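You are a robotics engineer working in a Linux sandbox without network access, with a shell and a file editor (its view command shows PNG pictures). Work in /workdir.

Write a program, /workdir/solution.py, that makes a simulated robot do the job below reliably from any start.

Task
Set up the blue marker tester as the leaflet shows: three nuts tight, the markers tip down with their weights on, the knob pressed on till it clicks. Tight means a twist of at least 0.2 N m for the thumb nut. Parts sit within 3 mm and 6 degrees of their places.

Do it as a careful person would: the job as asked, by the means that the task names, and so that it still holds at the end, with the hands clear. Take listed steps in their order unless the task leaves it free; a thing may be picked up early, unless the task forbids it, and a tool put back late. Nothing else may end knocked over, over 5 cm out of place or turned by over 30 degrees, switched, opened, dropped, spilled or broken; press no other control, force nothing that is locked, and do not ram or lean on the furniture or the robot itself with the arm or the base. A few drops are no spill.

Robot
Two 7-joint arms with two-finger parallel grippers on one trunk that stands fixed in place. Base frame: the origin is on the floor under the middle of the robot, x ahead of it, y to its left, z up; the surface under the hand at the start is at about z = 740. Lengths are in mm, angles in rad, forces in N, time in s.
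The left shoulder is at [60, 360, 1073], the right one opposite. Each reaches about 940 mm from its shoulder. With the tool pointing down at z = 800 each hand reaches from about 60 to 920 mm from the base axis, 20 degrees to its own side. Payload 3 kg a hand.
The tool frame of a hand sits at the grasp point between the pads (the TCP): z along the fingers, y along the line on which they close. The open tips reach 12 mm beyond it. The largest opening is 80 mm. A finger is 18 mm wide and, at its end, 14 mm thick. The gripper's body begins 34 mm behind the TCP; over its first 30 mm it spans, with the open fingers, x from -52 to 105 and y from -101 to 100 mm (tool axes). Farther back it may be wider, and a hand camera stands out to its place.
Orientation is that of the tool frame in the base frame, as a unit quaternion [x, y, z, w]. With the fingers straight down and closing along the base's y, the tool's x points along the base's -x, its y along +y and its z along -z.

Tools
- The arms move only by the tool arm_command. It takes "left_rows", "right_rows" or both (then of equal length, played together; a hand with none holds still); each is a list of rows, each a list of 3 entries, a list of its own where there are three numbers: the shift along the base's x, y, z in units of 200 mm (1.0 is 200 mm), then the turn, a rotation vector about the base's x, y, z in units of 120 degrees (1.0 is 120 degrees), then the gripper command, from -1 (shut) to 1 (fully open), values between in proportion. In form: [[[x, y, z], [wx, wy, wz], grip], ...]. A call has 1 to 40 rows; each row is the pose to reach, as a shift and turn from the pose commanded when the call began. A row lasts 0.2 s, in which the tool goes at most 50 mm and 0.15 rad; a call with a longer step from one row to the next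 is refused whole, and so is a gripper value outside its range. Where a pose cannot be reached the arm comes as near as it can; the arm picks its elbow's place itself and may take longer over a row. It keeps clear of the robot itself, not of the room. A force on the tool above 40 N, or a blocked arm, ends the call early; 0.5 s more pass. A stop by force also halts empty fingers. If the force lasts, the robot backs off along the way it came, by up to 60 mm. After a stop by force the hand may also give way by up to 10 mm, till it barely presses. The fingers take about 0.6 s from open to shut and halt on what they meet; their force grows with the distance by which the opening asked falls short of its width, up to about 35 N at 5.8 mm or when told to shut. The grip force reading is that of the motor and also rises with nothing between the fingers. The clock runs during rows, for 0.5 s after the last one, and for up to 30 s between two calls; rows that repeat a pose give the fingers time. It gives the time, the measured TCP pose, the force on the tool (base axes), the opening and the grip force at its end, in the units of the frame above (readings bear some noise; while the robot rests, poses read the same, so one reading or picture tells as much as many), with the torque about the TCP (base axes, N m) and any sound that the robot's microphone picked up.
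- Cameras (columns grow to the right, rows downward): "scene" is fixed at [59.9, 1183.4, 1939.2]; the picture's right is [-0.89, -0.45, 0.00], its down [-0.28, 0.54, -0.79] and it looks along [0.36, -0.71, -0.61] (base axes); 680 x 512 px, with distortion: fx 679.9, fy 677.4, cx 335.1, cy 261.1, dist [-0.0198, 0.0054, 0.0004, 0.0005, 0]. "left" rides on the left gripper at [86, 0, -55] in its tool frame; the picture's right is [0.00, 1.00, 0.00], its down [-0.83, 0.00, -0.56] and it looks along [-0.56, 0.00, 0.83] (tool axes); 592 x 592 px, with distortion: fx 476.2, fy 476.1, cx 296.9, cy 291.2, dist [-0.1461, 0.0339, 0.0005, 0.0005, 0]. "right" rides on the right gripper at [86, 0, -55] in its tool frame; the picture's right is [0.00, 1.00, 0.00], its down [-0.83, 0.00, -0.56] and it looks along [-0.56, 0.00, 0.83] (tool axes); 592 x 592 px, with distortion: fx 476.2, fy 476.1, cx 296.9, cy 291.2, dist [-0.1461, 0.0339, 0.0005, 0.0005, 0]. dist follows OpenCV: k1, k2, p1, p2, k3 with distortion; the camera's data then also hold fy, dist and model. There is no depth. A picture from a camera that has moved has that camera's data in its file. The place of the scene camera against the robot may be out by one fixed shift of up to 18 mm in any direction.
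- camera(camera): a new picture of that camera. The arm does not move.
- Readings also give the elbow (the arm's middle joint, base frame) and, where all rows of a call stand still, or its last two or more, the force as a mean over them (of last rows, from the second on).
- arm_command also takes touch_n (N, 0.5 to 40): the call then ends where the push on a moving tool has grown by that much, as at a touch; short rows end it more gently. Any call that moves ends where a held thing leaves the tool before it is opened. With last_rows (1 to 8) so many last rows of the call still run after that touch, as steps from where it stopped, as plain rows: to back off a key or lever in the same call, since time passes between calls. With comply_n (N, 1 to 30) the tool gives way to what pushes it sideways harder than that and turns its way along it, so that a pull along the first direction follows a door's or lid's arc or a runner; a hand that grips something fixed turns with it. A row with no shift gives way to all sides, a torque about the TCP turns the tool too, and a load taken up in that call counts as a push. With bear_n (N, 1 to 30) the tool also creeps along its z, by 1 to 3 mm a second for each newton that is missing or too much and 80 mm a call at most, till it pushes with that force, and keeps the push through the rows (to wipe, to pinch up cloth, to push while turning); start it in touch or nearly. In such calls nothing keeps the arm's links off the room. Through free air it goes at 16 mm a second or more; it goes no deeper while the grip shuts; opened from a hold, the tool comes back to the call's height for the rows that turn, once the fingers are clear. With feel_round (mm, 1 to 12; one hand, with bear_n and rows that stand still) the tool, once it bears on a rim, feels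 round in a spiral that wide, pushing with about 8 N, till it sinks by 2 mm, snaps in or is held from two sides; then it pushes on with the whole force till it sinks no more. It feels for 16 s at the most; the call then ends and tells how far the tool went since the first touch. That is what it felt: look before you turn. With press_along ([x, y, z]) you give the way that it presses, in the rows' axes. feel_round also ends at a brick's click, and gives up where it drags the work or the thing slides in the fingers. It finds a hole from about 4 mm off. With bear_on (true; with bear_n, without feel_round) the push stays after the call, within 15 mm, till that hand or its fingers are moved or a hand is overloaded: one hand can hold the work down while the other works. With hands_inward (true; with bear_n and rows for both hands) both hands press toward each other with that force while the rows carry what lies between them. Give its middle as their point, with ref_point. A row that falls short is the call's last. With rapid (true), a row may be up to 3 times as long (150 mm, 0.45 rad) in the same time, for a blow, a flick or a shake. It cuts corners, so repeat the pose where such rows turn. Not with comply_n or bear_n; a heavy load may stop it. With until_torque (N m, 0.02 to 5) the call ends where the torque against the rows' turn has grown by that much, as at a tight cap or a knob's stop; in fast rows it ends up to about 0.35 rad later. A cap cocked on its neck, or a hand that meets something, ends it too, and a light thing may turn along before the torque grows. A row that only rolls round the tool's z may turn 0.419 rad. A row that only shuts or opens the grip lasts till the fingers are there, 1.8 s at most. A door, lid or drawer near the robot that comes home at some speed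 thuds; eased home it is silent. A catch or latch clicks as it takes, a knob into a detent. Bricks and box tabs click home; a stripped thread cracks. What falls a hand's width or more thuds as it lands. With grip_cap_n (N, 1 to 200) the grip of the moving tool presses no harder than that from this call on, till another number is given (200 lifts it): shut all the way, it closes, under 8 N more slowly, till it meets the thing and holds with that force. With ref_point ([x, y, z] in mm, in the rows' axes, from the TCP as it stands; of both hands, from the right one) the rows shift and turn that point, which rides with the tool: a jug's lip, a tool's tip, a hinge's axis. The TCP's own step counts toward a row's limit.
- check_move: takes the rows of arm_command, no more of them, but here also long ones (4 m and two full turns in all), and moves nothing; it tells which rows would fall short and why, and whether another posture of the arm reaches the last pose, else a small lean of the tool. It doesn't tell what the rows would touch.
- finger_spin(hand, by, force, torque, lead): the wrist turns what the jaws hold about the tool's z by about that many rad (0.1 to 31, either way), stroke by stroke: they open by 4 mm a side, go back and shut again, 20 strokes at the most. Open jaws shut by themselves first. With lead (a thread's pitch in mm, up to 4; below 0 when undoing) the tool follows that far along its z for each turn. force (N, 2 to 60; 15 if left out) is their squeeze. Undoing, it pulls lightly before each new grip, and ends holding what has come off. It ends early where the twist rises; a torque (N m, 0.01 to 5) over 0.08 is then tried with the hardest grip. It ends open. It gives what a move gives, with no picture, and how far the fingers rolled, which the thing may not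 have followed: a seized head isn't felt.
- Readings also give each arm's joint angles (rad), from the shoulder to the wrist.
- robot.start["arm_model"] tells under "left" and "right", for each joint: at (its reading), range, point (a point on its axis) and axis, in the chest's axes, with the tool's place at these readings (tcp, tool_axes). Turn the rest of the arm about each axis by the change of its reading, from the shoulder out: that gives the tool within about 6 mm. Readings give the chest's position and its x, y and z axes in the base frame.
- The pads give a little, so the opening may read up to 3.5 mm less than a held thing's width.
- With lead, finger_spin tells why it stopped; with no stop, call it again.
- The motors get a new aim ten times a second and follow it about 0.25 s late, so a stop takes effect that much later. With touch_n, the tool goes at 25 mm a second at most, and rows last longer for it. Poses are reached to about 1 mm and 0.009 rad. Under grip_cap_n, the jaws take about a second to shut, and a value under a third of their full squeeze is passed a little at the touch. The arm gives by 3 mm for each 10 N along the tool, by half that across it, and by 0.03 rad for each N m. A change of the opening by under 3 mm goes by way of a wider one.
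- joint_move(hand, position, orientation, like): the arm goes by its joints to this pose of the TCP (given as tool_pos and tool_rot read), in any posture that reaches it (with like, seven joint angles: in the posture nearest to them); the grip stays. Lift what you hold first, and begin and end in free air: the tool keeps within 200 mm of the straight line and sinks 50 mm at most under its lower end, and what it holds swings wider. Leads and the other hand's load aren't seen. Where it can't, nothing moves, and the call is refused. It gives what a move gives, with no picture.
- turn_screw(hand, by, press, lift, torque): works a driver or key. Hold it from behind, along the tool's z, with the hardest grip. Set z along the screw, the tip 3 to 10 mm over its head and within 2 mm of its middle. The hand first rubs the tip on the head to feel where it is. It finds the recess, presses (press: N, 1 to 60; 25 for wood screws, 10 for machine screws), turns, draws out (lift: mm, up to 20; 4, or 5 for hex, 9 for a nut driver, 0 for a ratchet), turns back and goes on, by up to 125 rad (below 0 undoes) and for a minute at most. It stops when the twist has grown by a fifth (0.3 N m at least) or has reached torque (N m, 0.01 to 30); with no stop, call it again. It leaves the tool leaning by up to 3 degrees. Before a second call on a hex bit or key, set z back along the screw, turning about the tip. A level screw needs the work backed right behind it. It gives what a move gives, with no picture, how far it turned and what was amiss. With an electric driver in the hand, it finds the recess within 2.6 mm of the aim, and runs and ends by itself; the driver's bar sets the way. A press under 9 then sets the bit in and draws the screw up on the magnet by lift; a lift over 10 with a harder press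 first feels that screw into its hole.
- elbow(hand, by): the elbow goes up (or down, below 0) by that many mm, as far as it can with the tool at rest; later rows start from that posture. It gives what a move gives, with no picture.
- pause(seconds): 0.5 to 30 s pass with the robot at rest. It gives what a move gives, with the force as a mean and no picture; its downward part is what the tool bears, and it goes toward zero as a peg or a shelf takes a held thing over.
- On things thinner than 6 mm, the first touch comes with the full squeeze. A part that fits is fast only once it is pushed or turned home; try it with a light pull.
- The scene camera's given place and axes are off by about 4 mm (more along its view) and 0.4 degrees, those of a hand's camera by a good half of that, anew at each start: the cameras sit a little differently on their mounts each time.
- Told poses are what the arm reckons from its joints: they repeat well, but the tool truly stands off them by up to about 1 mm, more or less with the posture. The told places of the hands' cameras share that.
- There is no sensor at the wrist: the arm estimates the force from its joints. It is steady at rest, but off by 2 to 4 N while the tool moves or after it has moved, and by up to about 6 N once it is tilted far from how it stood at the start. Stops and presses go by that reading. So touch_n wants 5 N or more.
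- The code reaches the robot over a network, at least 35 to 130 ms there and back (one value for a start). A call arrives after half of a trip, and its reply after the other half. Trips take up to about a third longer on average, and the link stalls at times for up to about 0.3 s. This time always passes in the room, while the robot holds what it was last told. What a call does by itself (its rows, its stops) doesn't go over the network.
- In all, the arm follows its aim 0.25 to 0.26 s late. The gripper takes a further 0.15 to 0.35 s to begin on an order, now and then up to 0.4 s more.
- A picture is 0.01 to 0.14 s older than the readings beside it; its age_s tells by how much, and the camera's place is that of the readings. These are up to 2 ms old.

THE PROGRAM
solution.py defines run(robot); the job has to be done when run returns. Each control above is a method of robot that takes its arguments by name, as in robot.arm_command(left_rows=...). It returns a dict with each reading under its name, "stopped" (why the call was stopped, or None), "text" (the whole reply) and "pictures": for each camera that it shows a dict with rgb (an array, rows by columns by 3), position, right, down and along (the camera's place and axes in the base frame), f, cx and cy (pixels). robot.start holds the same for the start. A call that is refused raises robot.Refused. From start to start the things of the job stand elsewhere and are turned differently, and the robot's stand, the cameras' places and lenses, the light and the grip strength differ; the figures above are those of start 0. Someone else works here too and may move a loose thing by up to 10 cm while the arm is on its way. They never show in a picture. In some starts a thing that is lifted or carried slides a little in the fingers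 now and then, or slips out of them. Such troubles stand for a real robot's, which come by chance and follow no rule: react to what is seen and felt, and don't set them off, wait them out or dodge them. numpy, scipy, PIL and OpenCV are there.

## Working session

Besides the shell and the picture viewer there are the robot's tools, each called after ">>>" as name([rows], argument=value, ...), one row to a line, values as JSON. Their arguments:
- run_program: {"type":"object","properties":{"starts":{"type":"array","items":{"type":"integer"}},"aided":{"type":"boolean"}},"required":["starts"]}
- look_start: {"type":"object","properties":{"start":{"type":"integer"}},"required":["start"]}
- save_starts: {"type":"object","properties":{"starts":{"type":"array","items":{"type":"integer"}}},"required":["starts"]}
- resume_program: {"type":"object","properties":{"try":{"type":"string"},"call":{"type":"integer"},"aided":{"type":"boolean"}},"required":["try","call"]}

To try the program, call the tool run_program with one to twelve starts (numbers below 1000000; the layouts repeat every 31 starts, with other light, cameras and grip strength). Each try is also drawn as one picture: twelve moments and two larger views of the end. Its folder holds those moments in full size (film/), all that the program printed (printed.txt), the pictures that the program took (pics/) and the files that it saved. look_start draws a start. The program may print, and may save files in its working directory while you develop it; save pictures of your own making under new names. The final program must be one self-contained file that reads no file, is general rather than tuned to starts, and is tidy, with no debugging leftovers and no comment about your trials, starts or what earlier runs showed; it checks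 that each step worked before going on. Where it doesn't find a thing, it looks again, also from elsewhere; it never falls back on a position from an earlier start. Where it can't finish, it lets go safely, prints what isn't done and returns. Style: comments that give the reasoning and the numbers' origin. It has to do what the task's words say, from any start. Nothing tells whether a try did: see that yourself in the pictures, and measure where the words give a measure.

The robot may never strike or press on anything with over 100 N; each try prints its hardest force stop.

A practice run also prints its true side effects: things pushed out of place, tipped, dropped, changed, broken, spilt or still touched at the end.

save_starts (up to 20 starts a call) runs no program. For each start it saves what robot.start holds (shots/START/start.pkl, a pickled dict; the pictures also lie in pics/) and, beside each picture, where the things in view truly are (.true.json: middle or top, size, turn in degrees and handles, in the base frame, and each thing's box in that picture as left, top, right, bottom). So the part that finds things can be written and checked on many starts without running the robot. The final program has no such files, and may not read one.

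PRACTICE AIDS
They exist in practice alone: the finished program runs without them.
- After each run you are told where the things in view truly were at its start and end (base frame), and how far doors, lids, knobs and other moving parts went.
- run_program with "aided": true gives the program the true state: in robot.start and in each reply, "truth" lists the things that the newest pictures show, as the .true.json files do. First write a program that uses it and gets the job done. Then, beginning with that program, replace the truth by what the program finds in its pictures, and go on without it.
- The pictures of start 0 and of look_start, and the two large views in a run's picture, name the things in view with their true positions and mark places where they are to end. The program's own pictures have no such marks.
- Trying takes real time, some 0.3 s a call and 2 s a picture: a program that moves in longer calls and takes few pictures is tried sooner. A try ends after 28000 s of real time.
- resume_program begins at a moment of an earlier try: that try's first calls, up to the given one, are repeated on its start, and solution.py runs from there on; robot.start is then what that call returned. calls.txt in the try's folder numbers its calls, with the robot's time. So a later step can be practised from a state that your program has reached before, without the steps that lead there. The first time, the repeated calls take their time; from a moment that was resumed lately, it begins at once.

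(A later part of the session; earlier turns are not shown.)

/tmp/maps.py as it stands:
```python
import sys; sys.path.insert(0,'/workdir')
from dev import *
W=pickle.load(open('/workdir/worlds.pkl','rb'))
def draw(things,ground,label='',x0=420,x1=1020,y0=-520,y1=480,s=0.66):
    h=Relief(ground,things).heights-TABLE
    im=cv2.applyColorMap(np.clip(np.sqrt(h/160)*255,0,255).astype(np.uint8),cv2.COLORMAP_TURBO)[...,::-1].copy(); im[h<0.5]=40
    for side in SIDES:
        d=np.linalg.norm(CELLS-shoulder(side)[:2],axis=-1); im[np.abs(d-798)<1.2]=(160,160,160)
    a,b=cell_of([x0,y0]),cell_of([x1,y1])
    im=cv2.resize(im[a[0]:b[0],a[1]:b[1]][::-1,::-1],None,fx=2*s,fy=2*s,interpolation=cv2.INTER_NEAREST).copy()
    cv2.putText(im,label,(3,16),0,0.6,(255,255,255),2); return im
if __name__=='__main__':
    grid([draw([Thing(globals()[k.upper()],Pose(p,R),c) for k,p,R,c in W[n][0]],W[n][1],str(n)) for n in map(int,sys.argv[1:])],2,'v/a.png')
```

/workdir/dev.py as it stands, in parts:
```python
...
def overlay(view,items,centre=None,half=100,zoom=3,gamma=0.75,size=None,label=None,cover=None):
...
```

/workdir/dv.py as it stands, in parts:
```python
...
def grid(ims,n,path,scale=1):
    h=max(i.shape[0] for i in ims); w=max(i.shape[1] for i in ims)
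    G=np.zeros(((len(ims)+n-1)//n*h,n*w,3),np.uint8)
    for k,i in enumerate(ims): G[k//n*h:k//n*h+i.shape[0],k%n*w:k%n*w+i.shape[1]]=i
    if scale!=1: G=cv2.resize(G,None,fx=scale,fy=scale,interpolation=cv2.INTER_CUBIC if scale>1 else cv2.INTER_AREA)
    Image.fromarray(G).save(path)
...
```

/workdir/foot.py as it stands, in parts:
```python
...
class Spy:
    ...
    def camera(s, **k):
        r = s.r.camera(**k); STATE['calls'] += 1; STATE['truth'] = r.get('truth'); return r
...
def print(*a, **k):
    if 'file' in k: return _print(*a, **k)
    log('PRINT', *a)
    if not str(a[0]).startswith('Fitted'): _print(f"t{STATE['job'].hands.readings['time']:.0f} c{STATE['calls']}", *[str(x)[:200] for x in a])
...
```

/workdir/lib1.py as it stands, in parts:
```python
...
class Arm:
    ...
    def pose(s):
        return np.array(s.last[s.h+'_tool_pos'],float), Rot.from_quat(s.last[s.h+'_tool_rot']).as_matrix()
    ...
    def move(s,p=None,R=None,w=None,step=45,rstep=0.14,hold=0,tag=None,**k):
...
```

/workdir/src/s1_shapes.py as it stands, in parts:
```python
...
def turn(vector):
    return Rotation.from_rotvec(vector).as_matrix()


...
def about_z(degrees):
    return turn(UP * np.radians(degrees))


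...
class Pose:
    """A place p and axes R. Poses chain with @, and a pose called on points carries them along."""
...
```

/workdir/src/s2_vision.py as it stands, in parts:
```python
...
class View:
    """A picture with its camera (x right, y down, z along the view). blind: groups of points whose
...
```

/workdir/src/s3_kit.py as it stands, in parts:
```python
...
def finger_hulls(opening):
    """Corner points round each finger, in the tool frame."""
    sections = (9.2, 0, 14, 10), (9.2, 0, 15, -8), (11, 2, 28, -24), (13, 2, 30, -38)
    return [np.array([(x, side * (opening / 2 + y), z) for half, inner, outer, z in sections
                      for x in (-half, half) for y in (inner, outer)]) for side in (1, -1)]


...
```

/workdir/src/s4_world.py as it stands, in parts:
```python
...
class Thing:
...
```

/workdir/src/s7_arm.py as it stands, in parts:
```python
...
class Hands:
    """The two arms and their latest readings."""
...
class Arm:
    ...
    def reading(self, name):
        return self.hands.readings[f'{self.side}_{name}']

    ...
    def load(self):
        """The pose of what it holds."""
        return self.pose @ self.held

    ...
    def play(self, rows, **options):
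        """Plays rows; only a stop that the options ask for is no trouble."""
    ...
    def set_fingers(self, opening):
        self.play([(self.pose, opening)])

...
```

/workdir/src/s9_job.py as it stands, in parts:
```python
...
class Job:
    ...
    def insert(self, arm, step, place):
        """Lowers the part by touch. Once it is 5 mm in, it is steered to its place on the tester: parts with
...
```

```bash
cd /workdir && grep -n "until_torque" runs/021_start2/log.txt | sed -e 's/{.until_torque.: 0.3}//' | cut -c1-170 | head -120
```

```text
242:      . 216.5 c117 r n5  p[699.3, -239.9, 825.1] F[-3.2, 1.0, 1.3] T[-0.03, 0.15, -0.06] w26.7 e1275  
245:      . 221.6 c120 r n5  p[699.8, -239.7, 825.2] F[-4.8, 0.0, 2.3] T[0.09, -0.05, -0.1] w25.5 e1275  
248:      . 226.9 c123 r n5  p[699.5, -239.8, 825.4] F[-4.4, -0.3, 2.4] T[-0.08, 0.08, -0.25] w26.7 e1276  
251:      . 232.5 c126 r n5  p[699.8, -239.5, 825.1] F[-3.2, -0.1, 1.7] T[0.05, 0.29, -0.07] w25.8 e1275  
254:      . 237.7 c129 r n5  p[699.8, -239.4, 825.2] F[-4.3, 0.5, 3.5] T[0.11, 0.0, 0.12] w26.4 e1276  
257:      . 243.0 c132 r n5  p[699.1, -240.2, 825.2] F[-2.9, -0.9, 1.5] T[-0.14, 0.22, -0.01] w25.2 e1276  
260:      . 247.6 c135 r n5  p[699.8, -239.7, 824.6] F[-3.1, 0.5, 1.4] T[0.04, 0.19, -0.01] w26.4 e1276  
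263:      . 252.6 c138 r n5  p[699.4, -240.1, 825.3] F[-4.0, 1.7, 2.1] T[-0.37, 0.12, -0.02] w25.5 e1275  
266:      . 257.7 c141 r n5  p[699.6, -239.7, 825.2] F[-2.8, 1.3, 0.5] T[0.08, -0.03, -0.04] w26.4 e1274  
269:      . 262.7 c144 r n5  p[699.6, -239.6, 824.6] F[-2.5, 0.1, 2.7] T[0.09, 0.09, -0.17] w25.5 e1274  
272:      . 267.1 c147 r n5  p[699.9, -239.6, 824.8] F[-0.4, 2.9, 1.2] T[-0.23, 0.17, 0.03] w26.4 e1274  
275:      . 271.8 c150 r n5  p[699.6, -239.9, 825.3] F[-2.3, 0.1, 1.7] T[0.13, 0.11, -0.14] w25.5 e1275  
278:      . 276.7 c153 r n5  p[699.7, -239.7, 824.8] F[-2.4, -0.3, 1.3] T[-0.18, 0.17, 0.0] w26.4 e1275  
281:      . 281.5 c156 r n5  p[699.3, -240.1, 825.3] F[-3.2, 0.0, 1.5] T[-0.14, 0.05, 0.04] w25.5 e1275  
284:      . 286.4 c159 r n5  p[699.7, -239.8, 825.1] F[-2.7, -1.0, 2.4] T[-0.01, 0.16, -0.15] w26.4 e1275  
287:      . 291.0 c162 r n5  p[699.5, -239.9, 825.2] F[-3.4, -1.0, 1.4] T[-0.31, 0.08, -0.11] w25.5 e1275  
290:      . 296.1 c165 r n5  p[699.5, -240.0, 825.1] F[-2.7, 0.2, 2.5] T[-0.08, 0.22, -0.16] w26.4 e1275  
293:      . 301.1 c168 r n5  p[699.6, -239.7, 825.0] F[-6.5, 1.3, 4.6] T[-0.19, -0.08, -0.12] w25.5 e1275  
296:      . 305.7 c171 r n5  p[699.7, -239.5, 825.6] F[-3.4, 1.2, 4.6] T[-0.14, 0.27, -0.33] w26.4 e1275  
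299:      . 310.9 c174 r n5  p[699.3, -240.0, 825.3] F[-2.2, -1.0, 1.4] T[-0.02, 0.1, -0.07] w25.5 e1275  
302:      . 316.4 c177 r n5  p[699.5, -239.9, 825.0] F[-2.2, -2.0, 1.7] T[0.25, 0.03, -0.15] w26.4 e1275  
305:      . 321.4 c180 r n5  p[699.5, -240.0, 825.1] F[-2.1, -2.1, 2.0] T[0.15, 0.08, -0.17] w25.5 e1274  
308:      . 326.7 c183 r n5  p[699.6, -240.1, 824.8] F[-0.4, -1.6, 0.2] T[-0.07, 0.26, -0.11] w26.4 e1274  
311:      . 331.9 c186 r n5  p[699.3, -240.2, 825.3] F[-3.3, -1.8, 1.6] T[0.01, -0.06, -0.16] w25.5 e1275  
314:      . 336.6 c189 r n5  p[700.1, -240.2, 825.2] F[1.6, 1.2, 1.0] T[-0.06, 0.22, -0.24] w25.5 e1271 stopped in row 3 (right hand): the torque grew by the amount asked
317:      . 341.4 c192 r n17  p[700.0, -239.2, 825.7] F[-0.3, 0.1, 3.4] T[-0.08, 0.2, -0.07] w25.5 e1266 stopped in row 4 (right hand): the torque grew by the amount aske
461:      . 479.8 c276 r n11  p[741.8, -151.0, 873.5] F[0.9, 0.2, 1.2] T[0.08, 0.15, -0.12] w25.5 e1254  
464:      . 487.9 c279 r n11  p[742.0, -151.5, 874.6] F[0.5, 0.8, 0.2] T[-0.17, 0.11, -0.16] w26.4 e1253  
467:      . 495.1 c282 r n11  p[741.5, -150.8, 873.8] F[-1.2, 1.3, -0.1] T[-0.13, 0.02, -0.17] w26.7 e1253  
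470:      . 502.2 c285 r n11  p[741.9, -151.2, 873.6] F[-0.5, 0.8, 2.1] T[0.09, -0.01, -0.09] w26.1 e1252  
473:      . 509.2 c288 r n11  p[741.7, -151.2, 873.4] F[1.3, 0.3, 0.6] T[0.13, 0.28, 0.05] w25.5 e1252  
476:      . 516.3 c291 r n11  p[741.5, -150.6, 873.8] F[-4.5, -0.3, 1.7] T[-0.06, 0.0, -0.22] w25.5 e1252  
479:      . 523.5 c294 r n11  p[741.6, -150.6, 873.7] F[-1.8, 1.4, 0.8] T[-0.11, 0.08, 0.03] w25.5 e1251  
482:      . 530.8 c297 r n11  p[741.5, -150.3, 873.8] F[-4.4, 1.2, 2.2] T[-0.04, -0.04, -0.31] w25.5 e1251  
485:      . 538.2 c300 r n11  p[742.0, -151.0, 873.9] F[-1.2, 2.1, 1.9] T[0.17, 0.17, -0.1] w25.5 e1252  
488:      . 545.4 c303 r n11  p[742.7, -152.2, 874.0] F[3.4, 1.0, 0.8] T[-0.05, 0.1, -0.25] w26.7 e1251  
491:      . 553.1 c306 r n11  p[742.8, -152.1, 874.7] F[0.7, -3.1, 2.8] T[-0.04, 0.11, -0.13] w26.4 e1253  
494:      . 560.5 c309 r n11  p[742.3, -151.8, 874.5] F[2.5, -0.2, 2.1] T[-0.08, 0.29, -0.02] w26.4 e1254  
497:      . 567.9 c312 r n11  p[742.2, -151.6, 874.2] F[1.8, -1.0, 1.1] T[-0.15, -0.05, -0.12] w26.4 e1254  
500:      . 581.0 c315 r n30  p[742.2, -151.8, 874.5] F[0.4, 0.2, 3.1] T[-0.36, 0.18, -0.1] w26.4 e1254  
503:      . 590.2 c318 r n30  p[742.7, -151.4, 874.8] F[2.5, -0.2, 0.3] T[0.17, 0.28, -0.09] w26.4 e1239 stopped in row 3 (right hand): the torque grew by the amount aske
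506:      . 595.4 c321 r n40  p[743.0, -152.1, 875.1] F[-2.9, -1.6, 3.0] T[-0.12, 0.07, 0.03] w25.5 e1242 stopped in row 8 (right hand): the torque grew by the amount ask
509:      . 607.4 c324 r n40  p[743.5, -153.2, 874.9] F[2.7, -2.5, 0.2] T[-0.12, 0.18, 0.21] w26.4 e1251  
510:      . 608.1 c325 r n1  p[743.5, -153.2, 874.9] F[1.9, -2.3, 1.0] T[-0.2, 0.25, 0.03] w26.4 e1251  
513:      . 616.5 c328 r n11  p[744.0, -154.1, 875.0] F[1.5, -3.5, 2.8] T[0.01, 0.36, 0.01] w26.1 e1253  
516:      . 630.6 c331 r n30  p[742.7, -151.0, 875.0] F[-0.1, 2.0, 1.8] T[-0.16, -0.15, 0.01] w25.8 e1256 stopped in row 21 (right hand): the torque grew by the amount as
519:      . 637.7 c334 r n40  p[742.4, -151.2, 875.8] F[-1.0, -1.5, 0.8] T[-0.18, 0.05, 0.15] w25.5 e1233 stopped in row 2 (right hand): the torque grew by the amount ask
562:      . 676.5 c360 r n11  p[742.1, -327.2, 873.9] F[-0.2, 0.0, 0.5] T[0.01, -0.03, -0.07] w25.8 e1275  
565:      . 683.7 c363 r n11  p[742.2, -327.2, 874.6] F[-0.5, -0.8, 1.2] T[0.15, -0.19, -0.23] w26.4 e1275  
568:      . 691.0 c366 r n11  p[742.1, -327.2, 874.5] F[-0.9, 2.3, 1.7] T[-0.04, 0.04, -0.09] w26.4 e1275  
571:      . 698.0 c369 r n11  p[742.2, -327.0, 874.2] F[-1.6, 1.5, 0.7] T[-0.05, -0.16, 0.02] w25.5 e1275  
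574:      . 704.9 c372 r n11  p[741.7, -326.1, 873.3] F[-3.0, 2.3, -0.1] T[-0.05, -0.15, -0.17] w25.5 e1276  
577:      . 712.5 c375 r n11  p[741.8, -326.8, 874.2] F[-2.0, -0.3, 1.3] T[-0.18, 0.09, -0.19] w25.5 e1276  
580:      . 719.8 c378 r n11  p[742.1, -327.5, 873.7] F[0.6, -0.3, 0.7] T[0.07, 0.2, -0.1] w25.5 e1276  
583:      . 727.8 c381 r n11  p[741.8, -326.8, 873.6] F[-2.0, 1.6, 0.1] T[-0.05, 0.07, -0.11] w25.5 e1276  
586:      . 735.5 c384 r n11  p[742.0, -327.1, 873.5] F[-1.7, 0.8, 0.0] T[-0.1, -0.01, -0.06] w25.5 e1276  
589:      . 742.8 c387 r n11  p[742.5, -327.7, 874.4] F[1.1, -0.4, -0.1] T[-0.19, 0.27, -0.15] w26.7 e1275  
592:      . 751.2 c390 r n11  p[742.6, -327.8, 874.8] F[-4.1, -0.9, 3.9] T[-0.07, 0.1, -0.22] w26.4 e1275  
595:      . 760.1 c393 r n11  p[742.4, -327.8, 874.8] F[-0.6, -2.9, 2.6] T[0.03, -0.19, 0.01] w26.4 e1275  
598:      . 769.3 c396 r n11  p[741.8, -327.2, 874.9] F[-1.7, -2.5, 3.1] T[0.04, -0.18, -0.07] w26.4 e1276  
601:      . 778.5 c399 r n11  p[741.8, -327.1, 874.7] F[-0.5, 1.0, 2.5] T[-0.25, -0.06, -0.03] w26.4 e1275  
604:      . 786.8 c402 r n11  p[742.3, -327.6, 874.6] F[-0.5, -2.1, 1.9] T[-0.04, -0.04, 0.0] w26.4 e1275  
607:      . 795.0 c405 r n11  p[742.6, -328.2, 874.6] F[2.6, -3.3, 0.8] T[-0.05, 0.06, -0.01] w26.4 e1274  
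610:      . 800.1 c408 r n11  p[742.4, -327.4, 875.2] F[2.4, -1.4, 0.5] T[0.07, 0.06, -0.14] w26.4 e1264 stopped in row 2 (right hand): the torque grew by the amount aske
613:      . 811.2 c411 r n40  p[742.1, -327.3, 874.8] F[0.8, -0.9, 2.3] T[-0.15, -0.09, 0.09] w26.4 e1277  
614:      . 811.9 c412 r n1  p[742.1, -327.3, 874.8] F[-0.6, -0.1, 3.7] T[-0.16, -0.08, -0.03] w26.4 e1276  
617:      . 829.1 c415 r n30  p[742.2, -327.6, 874.9] F[0.3, -0.8, 0.2] T[0.15, -0.15, 0.06] w26.4 e1276  
675:      . 880.4 c445 r n11  p[742.1, -327.3, 875.3] F[0.6, 0.0, -0.1] T[0.03, -0.07, -0.22] w25.8 e1258 stopped in row 6 (right hand): the torque grew by the amount ask
678:      . 893.0 c448 r n40  p[742.3, -327.3, 875.1] F[0.6, 0.4, 0.7] T[-0.33, -0.05, -0.14] w25.5 e1271 stopped in row 34 (right hand): the torque grew by the amount as
681:      . 907.2 c451 r n40  p[742.3, -327.5, 874.8] F[-1.1, -0.8, 0.3] T[-0.13, -0.16, 0.14] w26.4 e1275  
682:      . 908.0 c452 r n1  p[742.3, -327.5, 874.8] F[-1.2, -0.3, 1.0] T[-0.15, -0.09, 0.0] w26.4 e1274  
685:      . 916.8 c455 r n11  p[742.3, -327.3, 875.0] F[1.3, 0.0, 1.2] T[-0.18, 0.08, -0.14] w26.1 e1274 stopped in row 11 (right hand): the torque grew by the amount ask
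688:      . 923.8 c458 r n40  p[742.6, -327.7, 875.6] F[-2.3, 0.3, 2.9] T[-0.12, -0.06, 0.11] w25.5 e1241 stopped in row 8 (right hand): the torque grew by the amount ask
691:      . 938.0 c461 r n40  p[742.7, -328.5, 875.3] F[-0.6, -1.0, 0.5] T[0.03, -0.17, 0.13] w26.4 e1275  
692:      . 938.8 c462 r n1  p[742.7, -328.5, 875.3] F[-2.5, -1.0, 1.6] T[-0.06, -0.26, 0.06] w26.1 e1275  
695:      . 947.6 c465 r n11  p[742.8, -329.1, 875.2] F[2.1, -0.3, 0.1] T[0.02, 0.06, 0.05] w26.4 e1277  
698:      . 956.0 c468 r n11  p[742.8, -329.2, 875.3] F[1.7, -1.2, 0.9] T[-0.16, 0.02, 0.09] w26.1 e1276  
701:      . 964.0 c471 r n11  p[743.1, -329.4, 875.3] F[2.1, -2.5, 0.6] T[-0.07, -0.09, -0.08] w26.1 e1276  
704:      . 969.3 c474 r n30  p[743.1, -327.6, 875.9] F[1.8, 0.4, 1.0] T[0.08, -0.25, -0.07] w25.8 e1234 stopped in row 3 (right hand): the torque grew by the amount aske
707:      . 973.1 c477 r n40  p[742.4, -327.1, 876.0] F[1.8, 1.0, 0.1] T[-0.26, -0.06, -0.03] w25.8 e1234 stopped in row 3 (right hand): the torque grew by the amount ask
```

```bash
cd /workdir && cat lib1.py | head -20; cat lib1.py > solution.py && cat >> solution.py <<'EOF'
def run(robot):
    a=Arm(robot,'right'); p0,R0=a.pose(); a.w=36.4
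    yaw=lambda: np.degrees(np.arctan2(-a.pose()[1][1,0],-a.pose()[1][0,0]))
    def nut():
        r=robot.camera(camera='right'); return [(t['centre'][2],t['yaw']) for t in r['truth'] if 'nut' in t['name'] and t['centre'][2]>800]
    def rel(deg,w,rstep,**k):
        a.p,a.R=a.pose(); a.w=w
        n=int(np.radians(abs(deg))/rstep)+1
        rows=[[[0,0,0],[0,0,deg*i/n/120],w/40-1] for i in range(1,n+1)]
        a.last=robot.arm_command(right_rows=rows,**k); a.p,a.R=a.pose()
        return a.last
    def back(): a.move(w=36.4); a.move(p0,R0,rstep=0.14)
    out=[]
    for th in (0.03,0.06,0.1,0.14):
        r=rel(-40,36.4,0.05,until_torque=th); out.append((th,bool(r['stopped']),round(yaw()))); back()
    print('free',out)
    out=[]
    for cap in (2,2,4,8,16):
        a.move(w=0,grip_cap_n=cap); r=rel(-75 if cap==2 else -35,0,0.14); out.append((cap,r['right_finger_force'],nut())); back()
    print('caps',out)
    a.move(w=36.4,grip_cap_n=200)
    for th in (0.15,0.2,0.25,0.3,0.35,0.4):
        out=[]
        for k in range(2):
            a.move(w=0); r=rel(-40,0,0.05,until_torque=th); out.append((bool(r['stopped']),round(yaw()),r['right_grip_width'])); back()
        print(th,out,nut())
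    print(r['text'])
EOF
```

```text
import numpy as np, time, pickle
from scipy.spatial.transform import Rotation as Rot
DOWN = np.array([[-1.,0,0],[0,1,0],[0,0,-1]])
def Rz(a): return Rot.from_euler('z',a,degrees=True).as_matrix()
def Ry(a): return Rot.from_euler('y',a,degrees=True).as_matrix()
def Rx(a): return Rot.from_euler('x',a,degrees=True).as_matrix()
CAM_P=np.array([86.,0,-55])
def ori(yaw=0,pitch=0): return Rz(yaw)@Ry(-pitch)@DOWN
def lookat(target,dist,pitch,yaw=0):
    R=ori(yaw,pitch); al=R@np.array([-0.5613,0,0.8277])
    return np.array(target,float)-al*dist-R@CAM_P,R
def campose(c,pitch,yaw=0):
    R=ori(yaw,pitch); return np.array(c,float)-R@CAM_P,R
SHOTS=[]
class Arm:
    def __init__(s,robot,h):
        s.r=robot; s.h=h; s.last=robot.start; s.p,s.R=s.pose(); s.w=s.last[h+'_grip_width']; s.n=0
        if s.w<78 and s.last[h+'_finger_force']>3: s.w=0
    def pose(s):
        return np.array(s.last[s.h+'_tool_pos'],float), Rot.from_quat(s.last[s.h+'_tool_rot']).as_matrix()
```

>>> resume_program(try="021_start2", call=184, aided=true)

```text
start 2: the program ran to its end; ended at 473 s after 92 calls; force stops 0; side effects: none; picture: runs/023_start2/film.png
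truly, at the start (base frame, mm): thrust ring middle [597.0, -195.0, 745.0], turned -85.0 degrees; test disc middle [724.0, -423.0, 750.0], turned 173.0 degrees; pillar middle [734.0, 15.0, 785.0], turned -91.0 degrees; pillar middle [734.0, -31.0, 785.0], turned -91.0 degrees; bridge bar middle [458.0, -334.0, 745.0], turned 113.0 degrees; guide bush middle [609.0, -12.0, 765.0], turned -49.0 degrees; test marker middle [784.0, -33.0, 820.0], turned -91.0 degrees; load weight middle [426.0, -129.0, 754.0], turned -37.0 degrees; guide bush middle [439.0, -327.0, 765.0], turned 134.0 degrees; test marker middle [783.0, -79.0, 820.0], turned -91.0 degrees; load weight middle [512.0, -12.0, 754.0], turned -163.0 degrees; guide bush middle [617.0, 112.0, 755.0], turned 50.0 degrees; test marker middle [783.0, 14.0, 820.0], turned -91.0 degrees; load weight middle [546.0, -376.0, 754.0], turned -8.0 degrees; thumb nut middle [560.0, -304.0, 747.0], turned -150.0 degrees; thumb nut middle [494.0, -194.0, 747.0], turned 170.0 degrees
truly, at the end (base frame, mm): test disc middle [700.0, -239.0, 800.0], turned -166.0 degrees; pillar middle [734.0, 15.0, 785.0], turned -91.0 degrees; pillar middle [734.0, -31.0, 785.0], turned -91.0 degrees; bridge bar middle [458.0, -334.0, 745.0], turned 113.0 degrees; test marker middle [784.0, -33.0, 820.0], turned -91.0 degrees; load weight middle [426.0, -129.0, 754.0], turned -37.0 degrees; test marker middle [783.0, -79.0, 820.0], turned -91.0 degrees; load weight middle [512.0, -12.0, 754.0], turned -163.0 degrees; guide bush middle [617.0, 112.0, 755.0], turned 50.0 degrees; test marker middle [783.0, 14.0, 820.0], turned -91.0 degrees; load weight middle [546.0, -376.0, 754.0], turned -8.0 degrees; thumb nut middle [700.0, -240.0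, 817.0], turned -163.0 degrees; thumb nut middle [494.0, -194.0, 747.0], turned 170.0 degrees; thumb nut middle [543.0, -174.0, 747.0], turned -33.0 degrees; speed knob middle [642.0, -322.0, 789.0], turned -150.0 degrees; parts board middle [684.0, -30.0, 769.0], turned -91.0 degrees
free [(0.03, False, 103), (0.06, True, 140), (0.1, False, 103), (0.14, False, 103)]
caps [(2, 2.6, [(818.0, -112.0)]), (2, 3.0, [(817.0, -137.0)]), (4, 3.4, [(817.0, -139.0)]), (8, 7.6, [(817.0, -141.0)]), (16, 11.8, [(817.0, -150.0)])]
0.15 [(True, 135, 25.5), (True, 135, 25.5)] [(817.0, -153.0)]
0.2 [(True, 134, 25.5), (True, 133, 25.5)] [(817.0, -155.0)]
0.25 [(True, 133, 25.5), (False, 104, 26.4)] [(817.0, -160.0)]
0.3 [(False, 103, 26.4), (False, 103, 26.4)] [(817.0, -161.0)]
0.35 [(False, 103, 26.4), (False, 103, 26.4)] [(817.0, -162.0)]
0.4 [(False, 103, 26.4), (False, 103, 26.4)] [(817.0, -163.0)]
time: 469.3
left_tool_pos: [400.0, 479.9, 1060.5]
left_tool_rot: [0.004, 1.0, 0.0, -0.001]
left_contact_force: [-1.0, 0.3, 0.7]
left_torque: [-0.11, -0.13, 0.2]
left_grip_width: 80.0
left_finger_force: 0.1
left_joint angles: [-0.735, -0.614, 0.372, 2.649, 0.237, 1.087, -0.548]
left_elbow: [-8.1, 258.0, 1375.9]
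right_tool_pos: [700.4, -241.0, 824.4]
right_tool_rot: [0.783, -0.622, -0.005, -0.004]
right_contact_force: [-3.0, -1.0, 0.4]
right_torque: [-0.2, -0.08, 0.02]
right_grip_width: 26.4
right_finger_force: 23.1
right_joint angles: [-0.147, 0.684, 0.354, 1.798, -0.318, 0.717, -1.422]
right_elbow: [321.1, -370.2, 1269.0]
right joints allow a turn about the tool's z of: [4.189, -2.618]
chest position: [-0.2, 0.2, 1073.0]
chest axes: [[1.0, 0.0, 0.0001], [0.0, 1.0, 0.0], [-0.0001, 0.0, 1.0]]
```

```bash
cd /workdir
grep -v "^      \." runs/021_start2/log.txt | grep -A200 "STEP the left bush" | cut -c1-190 | grep -v "^\[.*picture:" | head -150
```

```text
[ 978.1 c481] STEP the left bush
[ 978.1 c481] TAKE bush [ 496.4 -112.   755. ] T0.0 right price 0.9 pitch 0 at [ 0.  0. 15.] open 42 pick [ 496.4 -112.   770. ] lean 0 yaw 75 place [ 742.1 -199.7  874. ] lean 0 yaw 60
[ 981.3 c483] examine: bush was [ 496.4 -112.   755. ] T0.0 seen [ 496.3 -112.   755. ] T0.0 err [ 0.3  0.  -0. ] trueT0 (0.2s)
[ 991.6 c489]    before: held [-0.2 -0.  15.3] [ 741.9 -200.6  893. ] T0.1
[ 991.6 c490] look_past_load: held [-0.3  0.  14.7] load [ 742.  -200.5  893.6] T0.3 err [-0.   0.5 -0.4] trueT1 (0.1s)
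[ 991.6 c490] drift: [-0.3  0.4  0.1] yaw -0.01 (0.1s)
[ 991.6 c490] sight: goal [ 741.8 -199.4  859.1] mouth [ 742.3 -199.6  860.1] (0.1s)
[ 995.0 c492] short: False [0.9 0.1 0.2] (0.0s)
[ 995.0 c492] short: False [0.9 0.1 0.2] (0.0s)
[ 999.8 c496] refit: bush [ 742.  -199.5  859.3] T0.7 score 0.83 (0.0s)
[ 999.8 c496] examine: bush was [ 742.1 -199.7  859. ] T0.0 seen [ 742.  -199.5  859.3] T0.7 err [0.  0.5 0.3] trueT0 (0.1s)
[ 999.8 c496] PRINT Fitted the left bush.
[ 999.8 c496] STEP the middle bush
[ 999.8 c496] TAKE bush [609.1 -11.4 765. ] T0.0 right price 0.9 pitch 0 at [ 0.  0. 15.] open 42 pick [609.1 -11.4 780. ] lean 0 yaw 75 place [ 742.  -239.7  874. ] lean 0 yaw 67
[1003.0 c498] examine: bush was [609.1 -11.4 765. ] T0.0 seen [608.8 -10.9 765. ] T0.0 err [-0.2  1.1 -0. ] trueT0 (0.2s)
[1014.0 c504]    before: held [ 0.8  0.  15. ] [ 741.7 -240.3  892.3] T0.2
[1014.0 c505] look_past_load: held [ 0.7  0.  15.1] load [ 741.7 -240.2  892.2] T0.3 err [-0.3  0.8  0.2] trueT0 (0.1s)
[1014.0 c505] drift: [0.1 0.7 0.2] yaw 0.01 (0.1s)
[1014.0 c505] sight: goal [ 742.2 -239.   859.2] mouth [ 742.5 -239.3  860.2] (0.1s)
[1017.4 c507] short: False [-0.   0.1 -0.1] (0.0s)
[1017.4 c507] short: False [-0.   0.1 -0.1] (0.0s)
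[1022.4 c511] refit: bush [ 741.9 -239.6  859.2] T0.7 score 0.83 (0.0s)
[1022.4 c511] examine: bush was [ 742.  -239.7  859. ] T0.0 seen [ 741.9 -239.6  859.2] T0.7 err [-0.1  0.4  0.2] trueT0 (0.1s)
[1022.4 c511] PRINT Fitted the middle bush.
[1022.4 c511] STEP the right bush
[1022.4 c511] TAKE bush [617.4 112.3 755. ] T0.0 right price 0.9 pitch 0 at [ 0.  0. 15.] open 42 pick [617.4 112.3 770. ] lean 0 yaw 83 place [ 741.9 -279.7  874. ] lean 0 yaw 67
[1026.4 c513] examine: bush was [617.4 112.3 755. ] T0.0 seen [617.4 112.5 755. ] T0.0 err [ 0.4  0.5 -0. ] trueT0 (0.2s)
[1037.4 c519]    before: held [ 0.3 -0.  15. ] [ 742.2 -279.8  892.2] T0.2
[1037.4 c520] look_past_load: held [ 0.2  0.  14.6] load [ 742.2 -279.7  892.6] T0.5 err [ 0.2  0.3 -0.4] trueT1 (0.2s)
[1037.4 c520] drift: [0.1 0.4 0.1] yaw -0.00 (0.1s)
[1037.4 c520] sight: goal [ 742.1 -279.3  859.1] mouth [ 742.4 -279.6  860.1] (0.2s)
[1040.2 c522] short: True [ 0.2 -0.2 14.3] (0.0s)
[1040.2 c522] short: True [ 0.2 -0.2 14.3] (0.0s)
[1041.5 c523]    before: held [ 0.2  0.  14.6] [ 743.  -279.7  892.8] T0.2
[1041.5 c524] look_past_load: held [ 0.1  0.  14.7] load [ 743.  -279.7  892.7] T0.3 err [-0.   0.3  0.7] trueT1 (0.2s)
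[1041.5 c524] drift: [0.4 0.7 0.1] yaw -0.03 (0.1s)
[1041.5 c524] sight: goal [ 742.3 -279.1  859.1] mouth [ 742.8 -279.3  860.1] (0.2s)
[1045.2 c526] short: False [ 0.2 -0.5  0.2] (0.0s)
[1045.2 c526] short: False [ 0.2 -0.5  0.2] (0.0s)
[1049.7 c530] refit: bush [ 741.8 -279.5  859.3] T1.0 score 0.84 (0.0s)
[1049.7 c530] examine: bush was [ 741.9 -279.7  859. ] T0.0 seen [ 741.8 -279.5  859.3] T1.0 err [-0.2 -0.5  0.3] trueT0 (0.1s)
[1049.7 c530] PRINT Fitted the right bush.
[1049.7 c530] STEP the black marker
[1049.7 c530] TAKE blackmarker [783.9 -32.8 820. ] T1.1 right price 0.1 pitch -3 at [ 0.   0.  37.3] open 30 pick [783.8 -33.6 857.2] lean 4 yaw 82 place [ 742.1 -199.7  899.3] lean 3 yaw 60
[1052.7 c532] refit: marker [784.3 -31.4 820. ] T1.6 score 0.47 (0.0s)
[1052.7 c532] examine: marker was [783.9 -32.8 820. ] T1.1 seen [784.3 -31.4 820. ] T1.6 err [0.3 1.6 0. ] trueT1 (0.1s)
[1065.1 c538]    before: held [ 2.   0.  37.4] [ 741.7 -199.2  957.6] T0.3
[1065.1 c539] look_past_load: held [ 1.9  0.1 36.8] load [ 741.6 -199.2  958.1] T1.4 err [0.6 1.8 1.1] trueT1 (0.2s)
[1065.1 c539] drift: [-0.4  0.  -0. ] yaw -0.01 (0.1s)
[1065.1 c539] sight: goal [ 741.7 -199.7  862. ] mouth [ 741.9 -199.5  874. ] (0.1s)
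[1071.1 c541] short: False [0.1 0.5 0.4] (0.0s)
[1071.1 c541] short: False [0.1 0.5 0.4] (0.0s)
[1075.8 c545] refit: marker [ 742.  -199.7  860.7] T0.3 score 0.59 (0.0s)
[1075.8 c545] examine: marker was [ 742.1 -199.7  862. ] T0.0 seen [ 742.  -199.7  860.7] T0.3 err [ 0.   0.3 -1.3] trueT0 (0.2s)
[1075.8 c545] PRINT Fitted the black marker.
[1075.8 c545] STEP the blue marker
[1075.8 c545] TAKE bluemarker [783.4 -78.8 820. ] T1.1 right price 0.0 pitch 0 at [ 0.   0.  36.8] open 30 pick [783.5 -79.5 856.8] lean 1 yaw 104 place [ 742.  -239.7  898.8] lean 0 yaw 52
[1078.2 c547] refit: marker [783.3 -77.6 820. ] T1.3 score 0.61 (0.0s)
[1078.2 c547] examine: marker was [783.4 -78.8 820. ] T1.1 seen [783.3 -77.6 820. ] T1.3 err [0.3 1.4 0. ] trueT1 (0.1s)
[1090.6 c553]    before: held [-0.1 -0.  36.9] [ 742.2 -240.   957.5] T0.0
[1090.6 c554] look_past_load: held [-0.1 -0.  36.3] load [ 742.3 -240.   958.1] T1.5 err [1.3 1.  1.1] trueT0 (0.1s)
[1090.6 c554] drift: [0.1 0.2 0. ] yaw 0.05 (0.1s)
[1090.6 c554] sight: goal [ 742.1 -239.5  862. ] mouth [ 742.2 -239.6  874. ] (0.1s)
[1096.3 c556] short: False [0.8 1.  0.7] (0.0s)
[1096.3 c556] short: False [0.8 1.  0.7] (0.0s)
[1101.2 c560] refit: marker [ 741.9 -240.   859.5] T0.6 score 0.61 (0.0s)
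[1101.2 c560] examine: marker was [ 742.  -239.7  862. ] T0.0 seen [ 741.9 -240.   859.5] T0.6 err [-0.1  1.  -2.5] trueT1 (0.1s)
[1101.2 c560] PRINT Fitted the blue marker.
[1101.2 c560] STEP the red marker
[1101.2 c560] TAKE redmarker [782.7  15.  820. ] T1.2 right price 0.3 pitch -6 at [ 0.   0.  37.7] open 30 pick [781.9  14.8 857.7] lean 7 yaw 29 place [ 741.9 -279.7  899.7] lean 6 yaw 52
[1103.5 c562] refit: marker [785.1  15.2 820. ] T1.7 score 0.62 (0.0s)
[1103.5 c562] examine: marker was [782.7  15.  820. ] T1.2 seen [785.1  15.2 820. ] T1.7 err [1.1 1.2 0. ] trueT0 (0.1s)
[1116.1 c568]    before: held [ 3.7  0.  38.1] [ 741.9 -280.   958. ] T0.5
[1116.1 c569] look_past_load: held [ 3.6  0.1 37.2] load [ 741.8 -279.9  958.9] T3.6 err [0.8 1.1 0.9] trueT2 (0.1s)
[1116.1 c569] drift: [-0.2  0.2  0. ] yaw 0.03 (0.1s)
[1116.1 c569] sight: goal [ 741.8 -279.5  862. ] mouth [ 741.6 -279.6  874. ] (0.1s)
[1117.4 c570]    before: held [ 3.6  0.1 37.2] [ 742.3 -279.6  957.9] T0.0
[1117.4 c571] look_past_load: held [ 3.6  0.1 37.5] load [ 742.3 -279.5  957.5] T0.9 err [0.3 1.5 1.5] trueT1 (0.2s)
[1117.4 c571] drift: [-0.1  0.2  0.1] yaw 0.05 (0.1s)
[1117.4 c571] sight: goal [ 741.9 -279.5  862.1] mouth [ 741.8 -279.4  874.1] (0.1s)
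[1123.1 c573] short: False [-0.3 -0.   0.5] (0.0s)
[1123.1 c573] short: False [-0.3 -0.   0.5] (0.0s)
[1128.0 c577] refit: marker [ 741.9 -280.1  859.2] T1.0 score 0.58 (0.0s)
[1128.0 c577] examine: marker was [ 741.9 -279.7  862. ] T0.0 seen [ 741.9 -280.1  859.2] T1.0 err [-0.1  0.9 -2.8] trueT2 (0.1s)
[1128.0 c577] PRINT Fitted the red marker.
[1128.0 c577] STEP the left weight
[1128.0 c577] TAKE weight [ 544.9 -376.1  754. ] T0.0 right price 1.0 pitch 0 at [0.  0.  4.8] open 40 pick [ 544.9 -376.1  758.8] lean 0 yaw 45 place [ 742.1 -199.7  932.8] lean 0 yaw 60
[1130.4 c579] examine: weight was [ 544.9 -376.1  754. ] T0.0 seen [ 546.1 -375.6  754. ] T0.0 err [0.1 0.4 0. ] trueT0 (0.2s)
[1141.7 c585]    before: held [-0.4 -0.   5.1] [ 743.  -199.7  960.4] T0.1
[1141.7 c586] look_past_load: held [-0.4  0.   4.9] load [ 743.  -199.6  960.6] T0.4 err [-0.   1.4 -0.4] trueT0 (0.2s)
[1141.7 c586] drift: [-0.3  0.6 -0.1] yaw -0.01 (0.1s)
[1141.7 c586] sight: goal [ 741.8 -199.2  927.9] mouth [ 741.8 -200.1  927.9] (0.1s)
[1145.1 c588] short: False [ 0.3  0.7 -0.2] (0.0s)
[1145.1 c588] short: False [ 0.3  0.7 -0.2] (0.0s)
[1149.9 c592] refit: weight [ 740.9 -200.4  927.1] T0.6 score 0.66 (0.0s)
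[1149.9 c592] examine: weight was [ 742.1 -199.7  928. ] T0.0 seen [ 740.9 -200.4  927.1] T0.6 err [-0.1  0.6 -0.9] trueT1 (0.1s)
[1149.9 c592] PRINT Fitted the left weight.
[1149.9 c592] STEP the middle weight
[1149.9 c592] TAKE weight [ 426.1 -129.2  754. ] T0.0 right price 1.0 pitch 0 at [ 0.   0.  -0.2] open 40 pick [ 426.1 -129.2  753.8] lean 0 yaw 75 place [ 742.  -239.7  927.8] lean 0 yaw 60
[1153.8 c594] examine: weight was [ 426.1 -129.2  754. ] T0.0 seen [ 425.9 -128.5  754. ] T0.0 err [-0.1  0.5  0. ] trueT0 (0.2s)
[1165.3 c600]    before: held [-0.3  0.   0.3] [ 742.6 -239.7  959.9] T0.1
[1165.3 c601] look_past_load: held [-0.2  0.  -0.2] load [ 742.6 -239.7  960.4] T0.2 err [0.6 1.3 0.4] trueT1 (0.1s)
[1165.3 c601] drift: [0.  0.5 0.1] yaw 0.08 (0.1s)
[1165.3 c601] sight: goal [ 742.  -239.2  928.1] mouth [ 741.  -242.3  928.1] (0.1s)
[1168.4 c603] short: False [ 1.4  0.6 -0.3] (0.0s)
[1168.4 c603] short: False [ 1.4  0.6 -0.3] (0.0s)
[1173.5 c607] refit: weight [ 744.4 -241.1  927.7] T1.4 score 0.67 (0.0s)
[1173.5 c607] examine: weight was [ 742.  -239.7  928. ] T0.0 seen [ 744.4 -241.1  927.7] T1.4 err [ 0.4  0.9 -0.3] trueT2 (0.1s)
[1173.5 c607] PRINT Fitted the middle weight.
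[1173.5 c607] STEP the right weight
[1173.5 c607] TAKE weight [511.6 -12.  754. ] T0.0 right price 1.0 pitch 0 at [0.  0.  4.8] open 40 pick [511.6 -12.  758.8] lean 0 yaw 83 place [ 741.9 -279.7  932.8] lean 0 yaw 60
[1177.5 c609] examine: weight was [511.6 -12.  754. ] T0.0 seen [511.4 -11.3 754. ] T0.0 err [-0.6  0.7 -0. ] trueT0 (0.3s)
[1189.7 c615]    before: held [0.5 0.  4.8] [ 741.2 -279.9  959.9] T0.3
[1189.7 c616] look_past_load: held [0.5 0.  4.3] load [ 741.1 -279.9  960.4] T0.2 err [0.1 1.1 0.4] trueT0 (0.1s)
[1189.7 c616] drift: [0.  0.6 0.1] yaw -0.02 (0.1s)
[1189.7 c616] sight: goal [ 741.9 -279.2  928.1] mouth [ 742.1 -279.   928.1] (0.1s)
[1192.3 c618] short: True [ 1.  -0.  12.2] (0.0s)
[1192.3 c618] short: True [ 1.  -0.  12.2] (0.0s)
[1193.9 c619]    before: held [0.5 0.  4.3] [ 741.3 -278.6  960.7] T0.3
[1193.9 c620] look_past_load: held [0.6 0.  4.3] load [ 741.3 -278.7  960.7] T0.2 err [ 0.3  1.3 -0.3] trueT0 (0.1s)
[1193.9 c620] drift: [0.2 0.6 0.1] yaw -0.03 (0.1s)
[1193.9 c620] sight: goal [ 742.1 -279.2  928.1] mouth [ 743.  -279.6  928.1] (0.1s)
[1197.0 c622] short: False [-0.1  0.5 -0.6] (0.0s)
[1197.0 c622] short: False [-0.1  0.5 -0.6] (0.0s)
[1202.1 c626] refit: weight [ 740.9 -280.2  926.2] T1.0 score 0.62 (0.0s)
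[1202.1 c626] examine: weight was [ 741.9 -279.7  928. ] T0.0 seen [ 740.9 -280.2  926.2] T1.0 err [ 0.9  0.8 -1.8] trueT2 (0.1s)
[1202.1 c626] PRINT Fitted the right weight.
[1207.4 c629] PRINT The tester is set up.
```

```bash
cd /workdir && cat >> dev.py <<'EOF'
def load_run(name):
    S=pickle.load(open(f'/workdir/runs/{name}/shots.pkl','rb'))
    for d in S['shots']:
        d['pic']['rgb']=cv2.imdecode(d['pic']['rgb'],1); d['tool']=Pose(*d['tool'])
    S['ground']=cv2.imdecode(S['ground'],-1).astype(np.float32)+TABLE
    return S
def shot_view(S,i,*blind):
    d=S['shots'][i]; p,R,cast=S['cams'][d['hand']]
    return View(d['pic'],d['tool']@Pose(p,R),cast,[*map(d['tool'],finger_hulls(d['width'])),*blind])
def shot_things(d): return [Thing(globals()[k.upper()],Pose(p,R),c,l,f) for k,p,R,c,l,f in d['things']]
def by_call(S,c): return min(range(len(S['shots'])),key=lambda i:abs(S['shots'][i]['call']-c))
EOF
cat > /tmp/m1.py <<'EOF'
import sys; sys.path.insert(0,'/workdir')
from dev import *
S=load_run('021_start2'); ims=[]
for c in (539,554,571):
    i=by_call(S,c); d=S['shots'][i]; v=shot_view(S,i); load=d['tool']@Pose(*d['held'][1:])
    ims.append(overlay(v,[(MARKER.shape,load)],load([0,0,-25]),half=75,size=440,label=str(c)))
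for c in (545,560,547):
    i=by_call(S,c); d=S['shots'][i]; v=shot_view(S,i)
    t=min((t for t in d['truth'] if 'marker' in t['name']),key=lambda t:np.linalg.norm(np.array(t['centre'])-d['tool'].p)); P=Pose(np.array(t['centre'])+[0,0.8,0]); print(t)
    ims.append(overlay(v,[(MARKER.shape,P)],P([0,0,35]),half=130,size=440,label=str(c)))
grid(ims,3,'v/a.png')
EOF
OMP_NUM_THREADS=1 python /tmp/m1.py
```

```text
{'name': 'test marker', 'centre': [742.0, -200.0, 862.0], 'size': [16.0, 16.0, 132.0], 'yaw': -112.0, 'tilt': 0, 'foot_top_z': [796.0, 928.0]}
{'name': 'test marker', 'centre': [742.0, -241.0, 862.0], 'size': [16.0, 16.0, 132.0], 'yaw': -143.0, 'tilt': 1, 'foot_top_z': [796.0, 928.0]}
{'name': 'test marker', 'centre': [783.0, -79.0, 820.0], 'size': [16.0, 16.0, 132.0], 'yaw': -91.0, 'tilt': 1, 'foot_top_z': [754.0, 886.0]}
```

View /workdir/v/a.png

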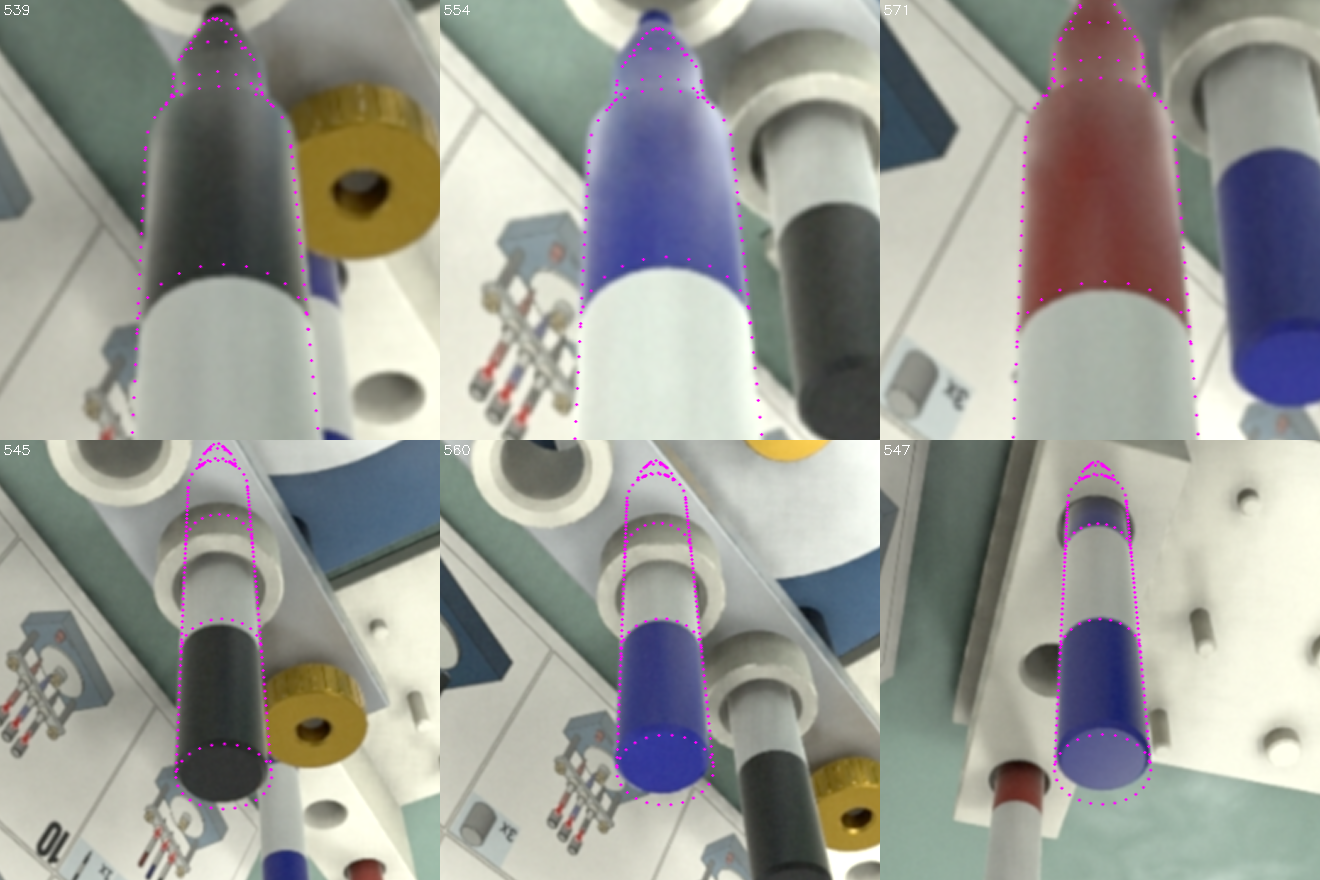

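```bash
cd /workdir && cat src/s[1-7]*.py > solution.py && cat >> solution.py <<'EOF'
import pickle
def run(robot):
    H=Hands(robot); L,R=H.arms['left'],H.arms['right']
    L.set_fingers(0); f=L.reading('finger_force'); L.set_fingers(80)
    print('force',f)
    ms=[t for t in robot.start['truth'] if 'marker' in t['name']]
    if abs(ms[0]['centre'][0]-783)>3 or max(m['centre'][1] for m in ms)>20: return
    m=max(ms,key=lambda t:t['centre'][1]); c=np.array(m['centre'])
    shots=[]
    def go(a,p,Rm,step=45,w=None):
        rows=a.leg(a.pose,Pose(p,Rm),step,w); a.play(rows+rows[-1:]*2)
    def snap(a,tag):
        r=robot.camera(camera=a.side); shots.append(dict(tag=tag,hand=a.side,pic=r['pictures'][a.side],tool=(a.pose.p,a.pose.R),other=(L.pose.p,L.pose.R),width=a.width,truth=r['truth']))
    snap(R,'mount'); snap(L,'mount')
    Rm=about_z(-90)@DOWN
    go(L,c+[0,0,120],Rm,w=34); go(L,c+[0,0,56],Rm,10); L.set_fingers(0); print(L.pose.p,L.width,L.reading('finger_force')); go(L,c+[0,0,240],Rm,20)
    P=np.array([600,60,1050.]); go(L,P,DOWN); snap(L,'held')
    for dz in (-110,-70,-30):
      for pitch in (52,):
        Rr=about_z(-90)@turn([0,np.radians(-pitch),0])@DOWN
        along=Rr@NOMINAL_MOUNT.R[:,2]
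        for Rr in (about_z(90)@turn([0,np.radians(-80),0])@DOWN,):
            along=Rr@NOMINAL_MOUNT.R[:,2]
            eye=P+[0,0,dz]-along*135
            try:
                go(R,eye-Rr@NOMINAL_MOUNT.p,Rr); snap(R,f'side{dz}'); print(along,R.pose.p)
            except Trouble as e: print(e)
    pickle.dump(shots,open('m.pkl','wb'))
EOF
python - <<'EOF'
import numpy as np
from scipy.spatial.transform import Rotation as R
DOWN=np.diag([-1.,1,-1])
for pitch in (-80,-56,56):
    Rr=R.from_euler('z',90,degrees=True).as_matrix()@R.from_euler('y',pitch,degrees=True).as_matrix()@DOWN
    print(pitch,Rr[:,2].round(2),(Rr@[-.56,0,.83]).round(2),(Rr@[86,0,-55]).round())
EOF
```

```text
-80 [ 0.    0.98 -0.17] [0.   0.91 0.41] [ -0. -69. -75.]
-56 [ 0.    0.83 -0.56] [0. 1. 0.] [ -0. -94. -41.]
56 [-0.   -0.83 -0.56] [-0.   -0.37 -0.93] [ -0.  -2. 102.]
```

```bash
cd /workdir && python - <<'EOF'
s=open('solution.py').read()
a=s.index("    P=np.array([600,60,1050.])"); b=s.index("    pickle.dump(shots")
s=s[:a]+'''    P=np.array([600,60,1050.]); go(L,P,Rm); snap(L,'held')
    Rr=about_z(90)@turn([0,np.radians(-56),0])@DOWN; along=Rr@NOMINAL_MOUNT.R[:,2]
    for dz,dist in ((-130,200),(-110,130),(-55,160)):
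        eye=P+[0,0,dz]-along*dist
        try:
            go(R,eye-Rr@NOMINAL_MOUNT.p,Rr); snap(R,f'side{dz}')
        except Trouble as e: print(e)
    go(L,P+[0,0,60],Rm); snap(R,'side up'); 
'''+s[b:]
open('solution.py','w').write(s)
EOF
```

```text
(no output)
```

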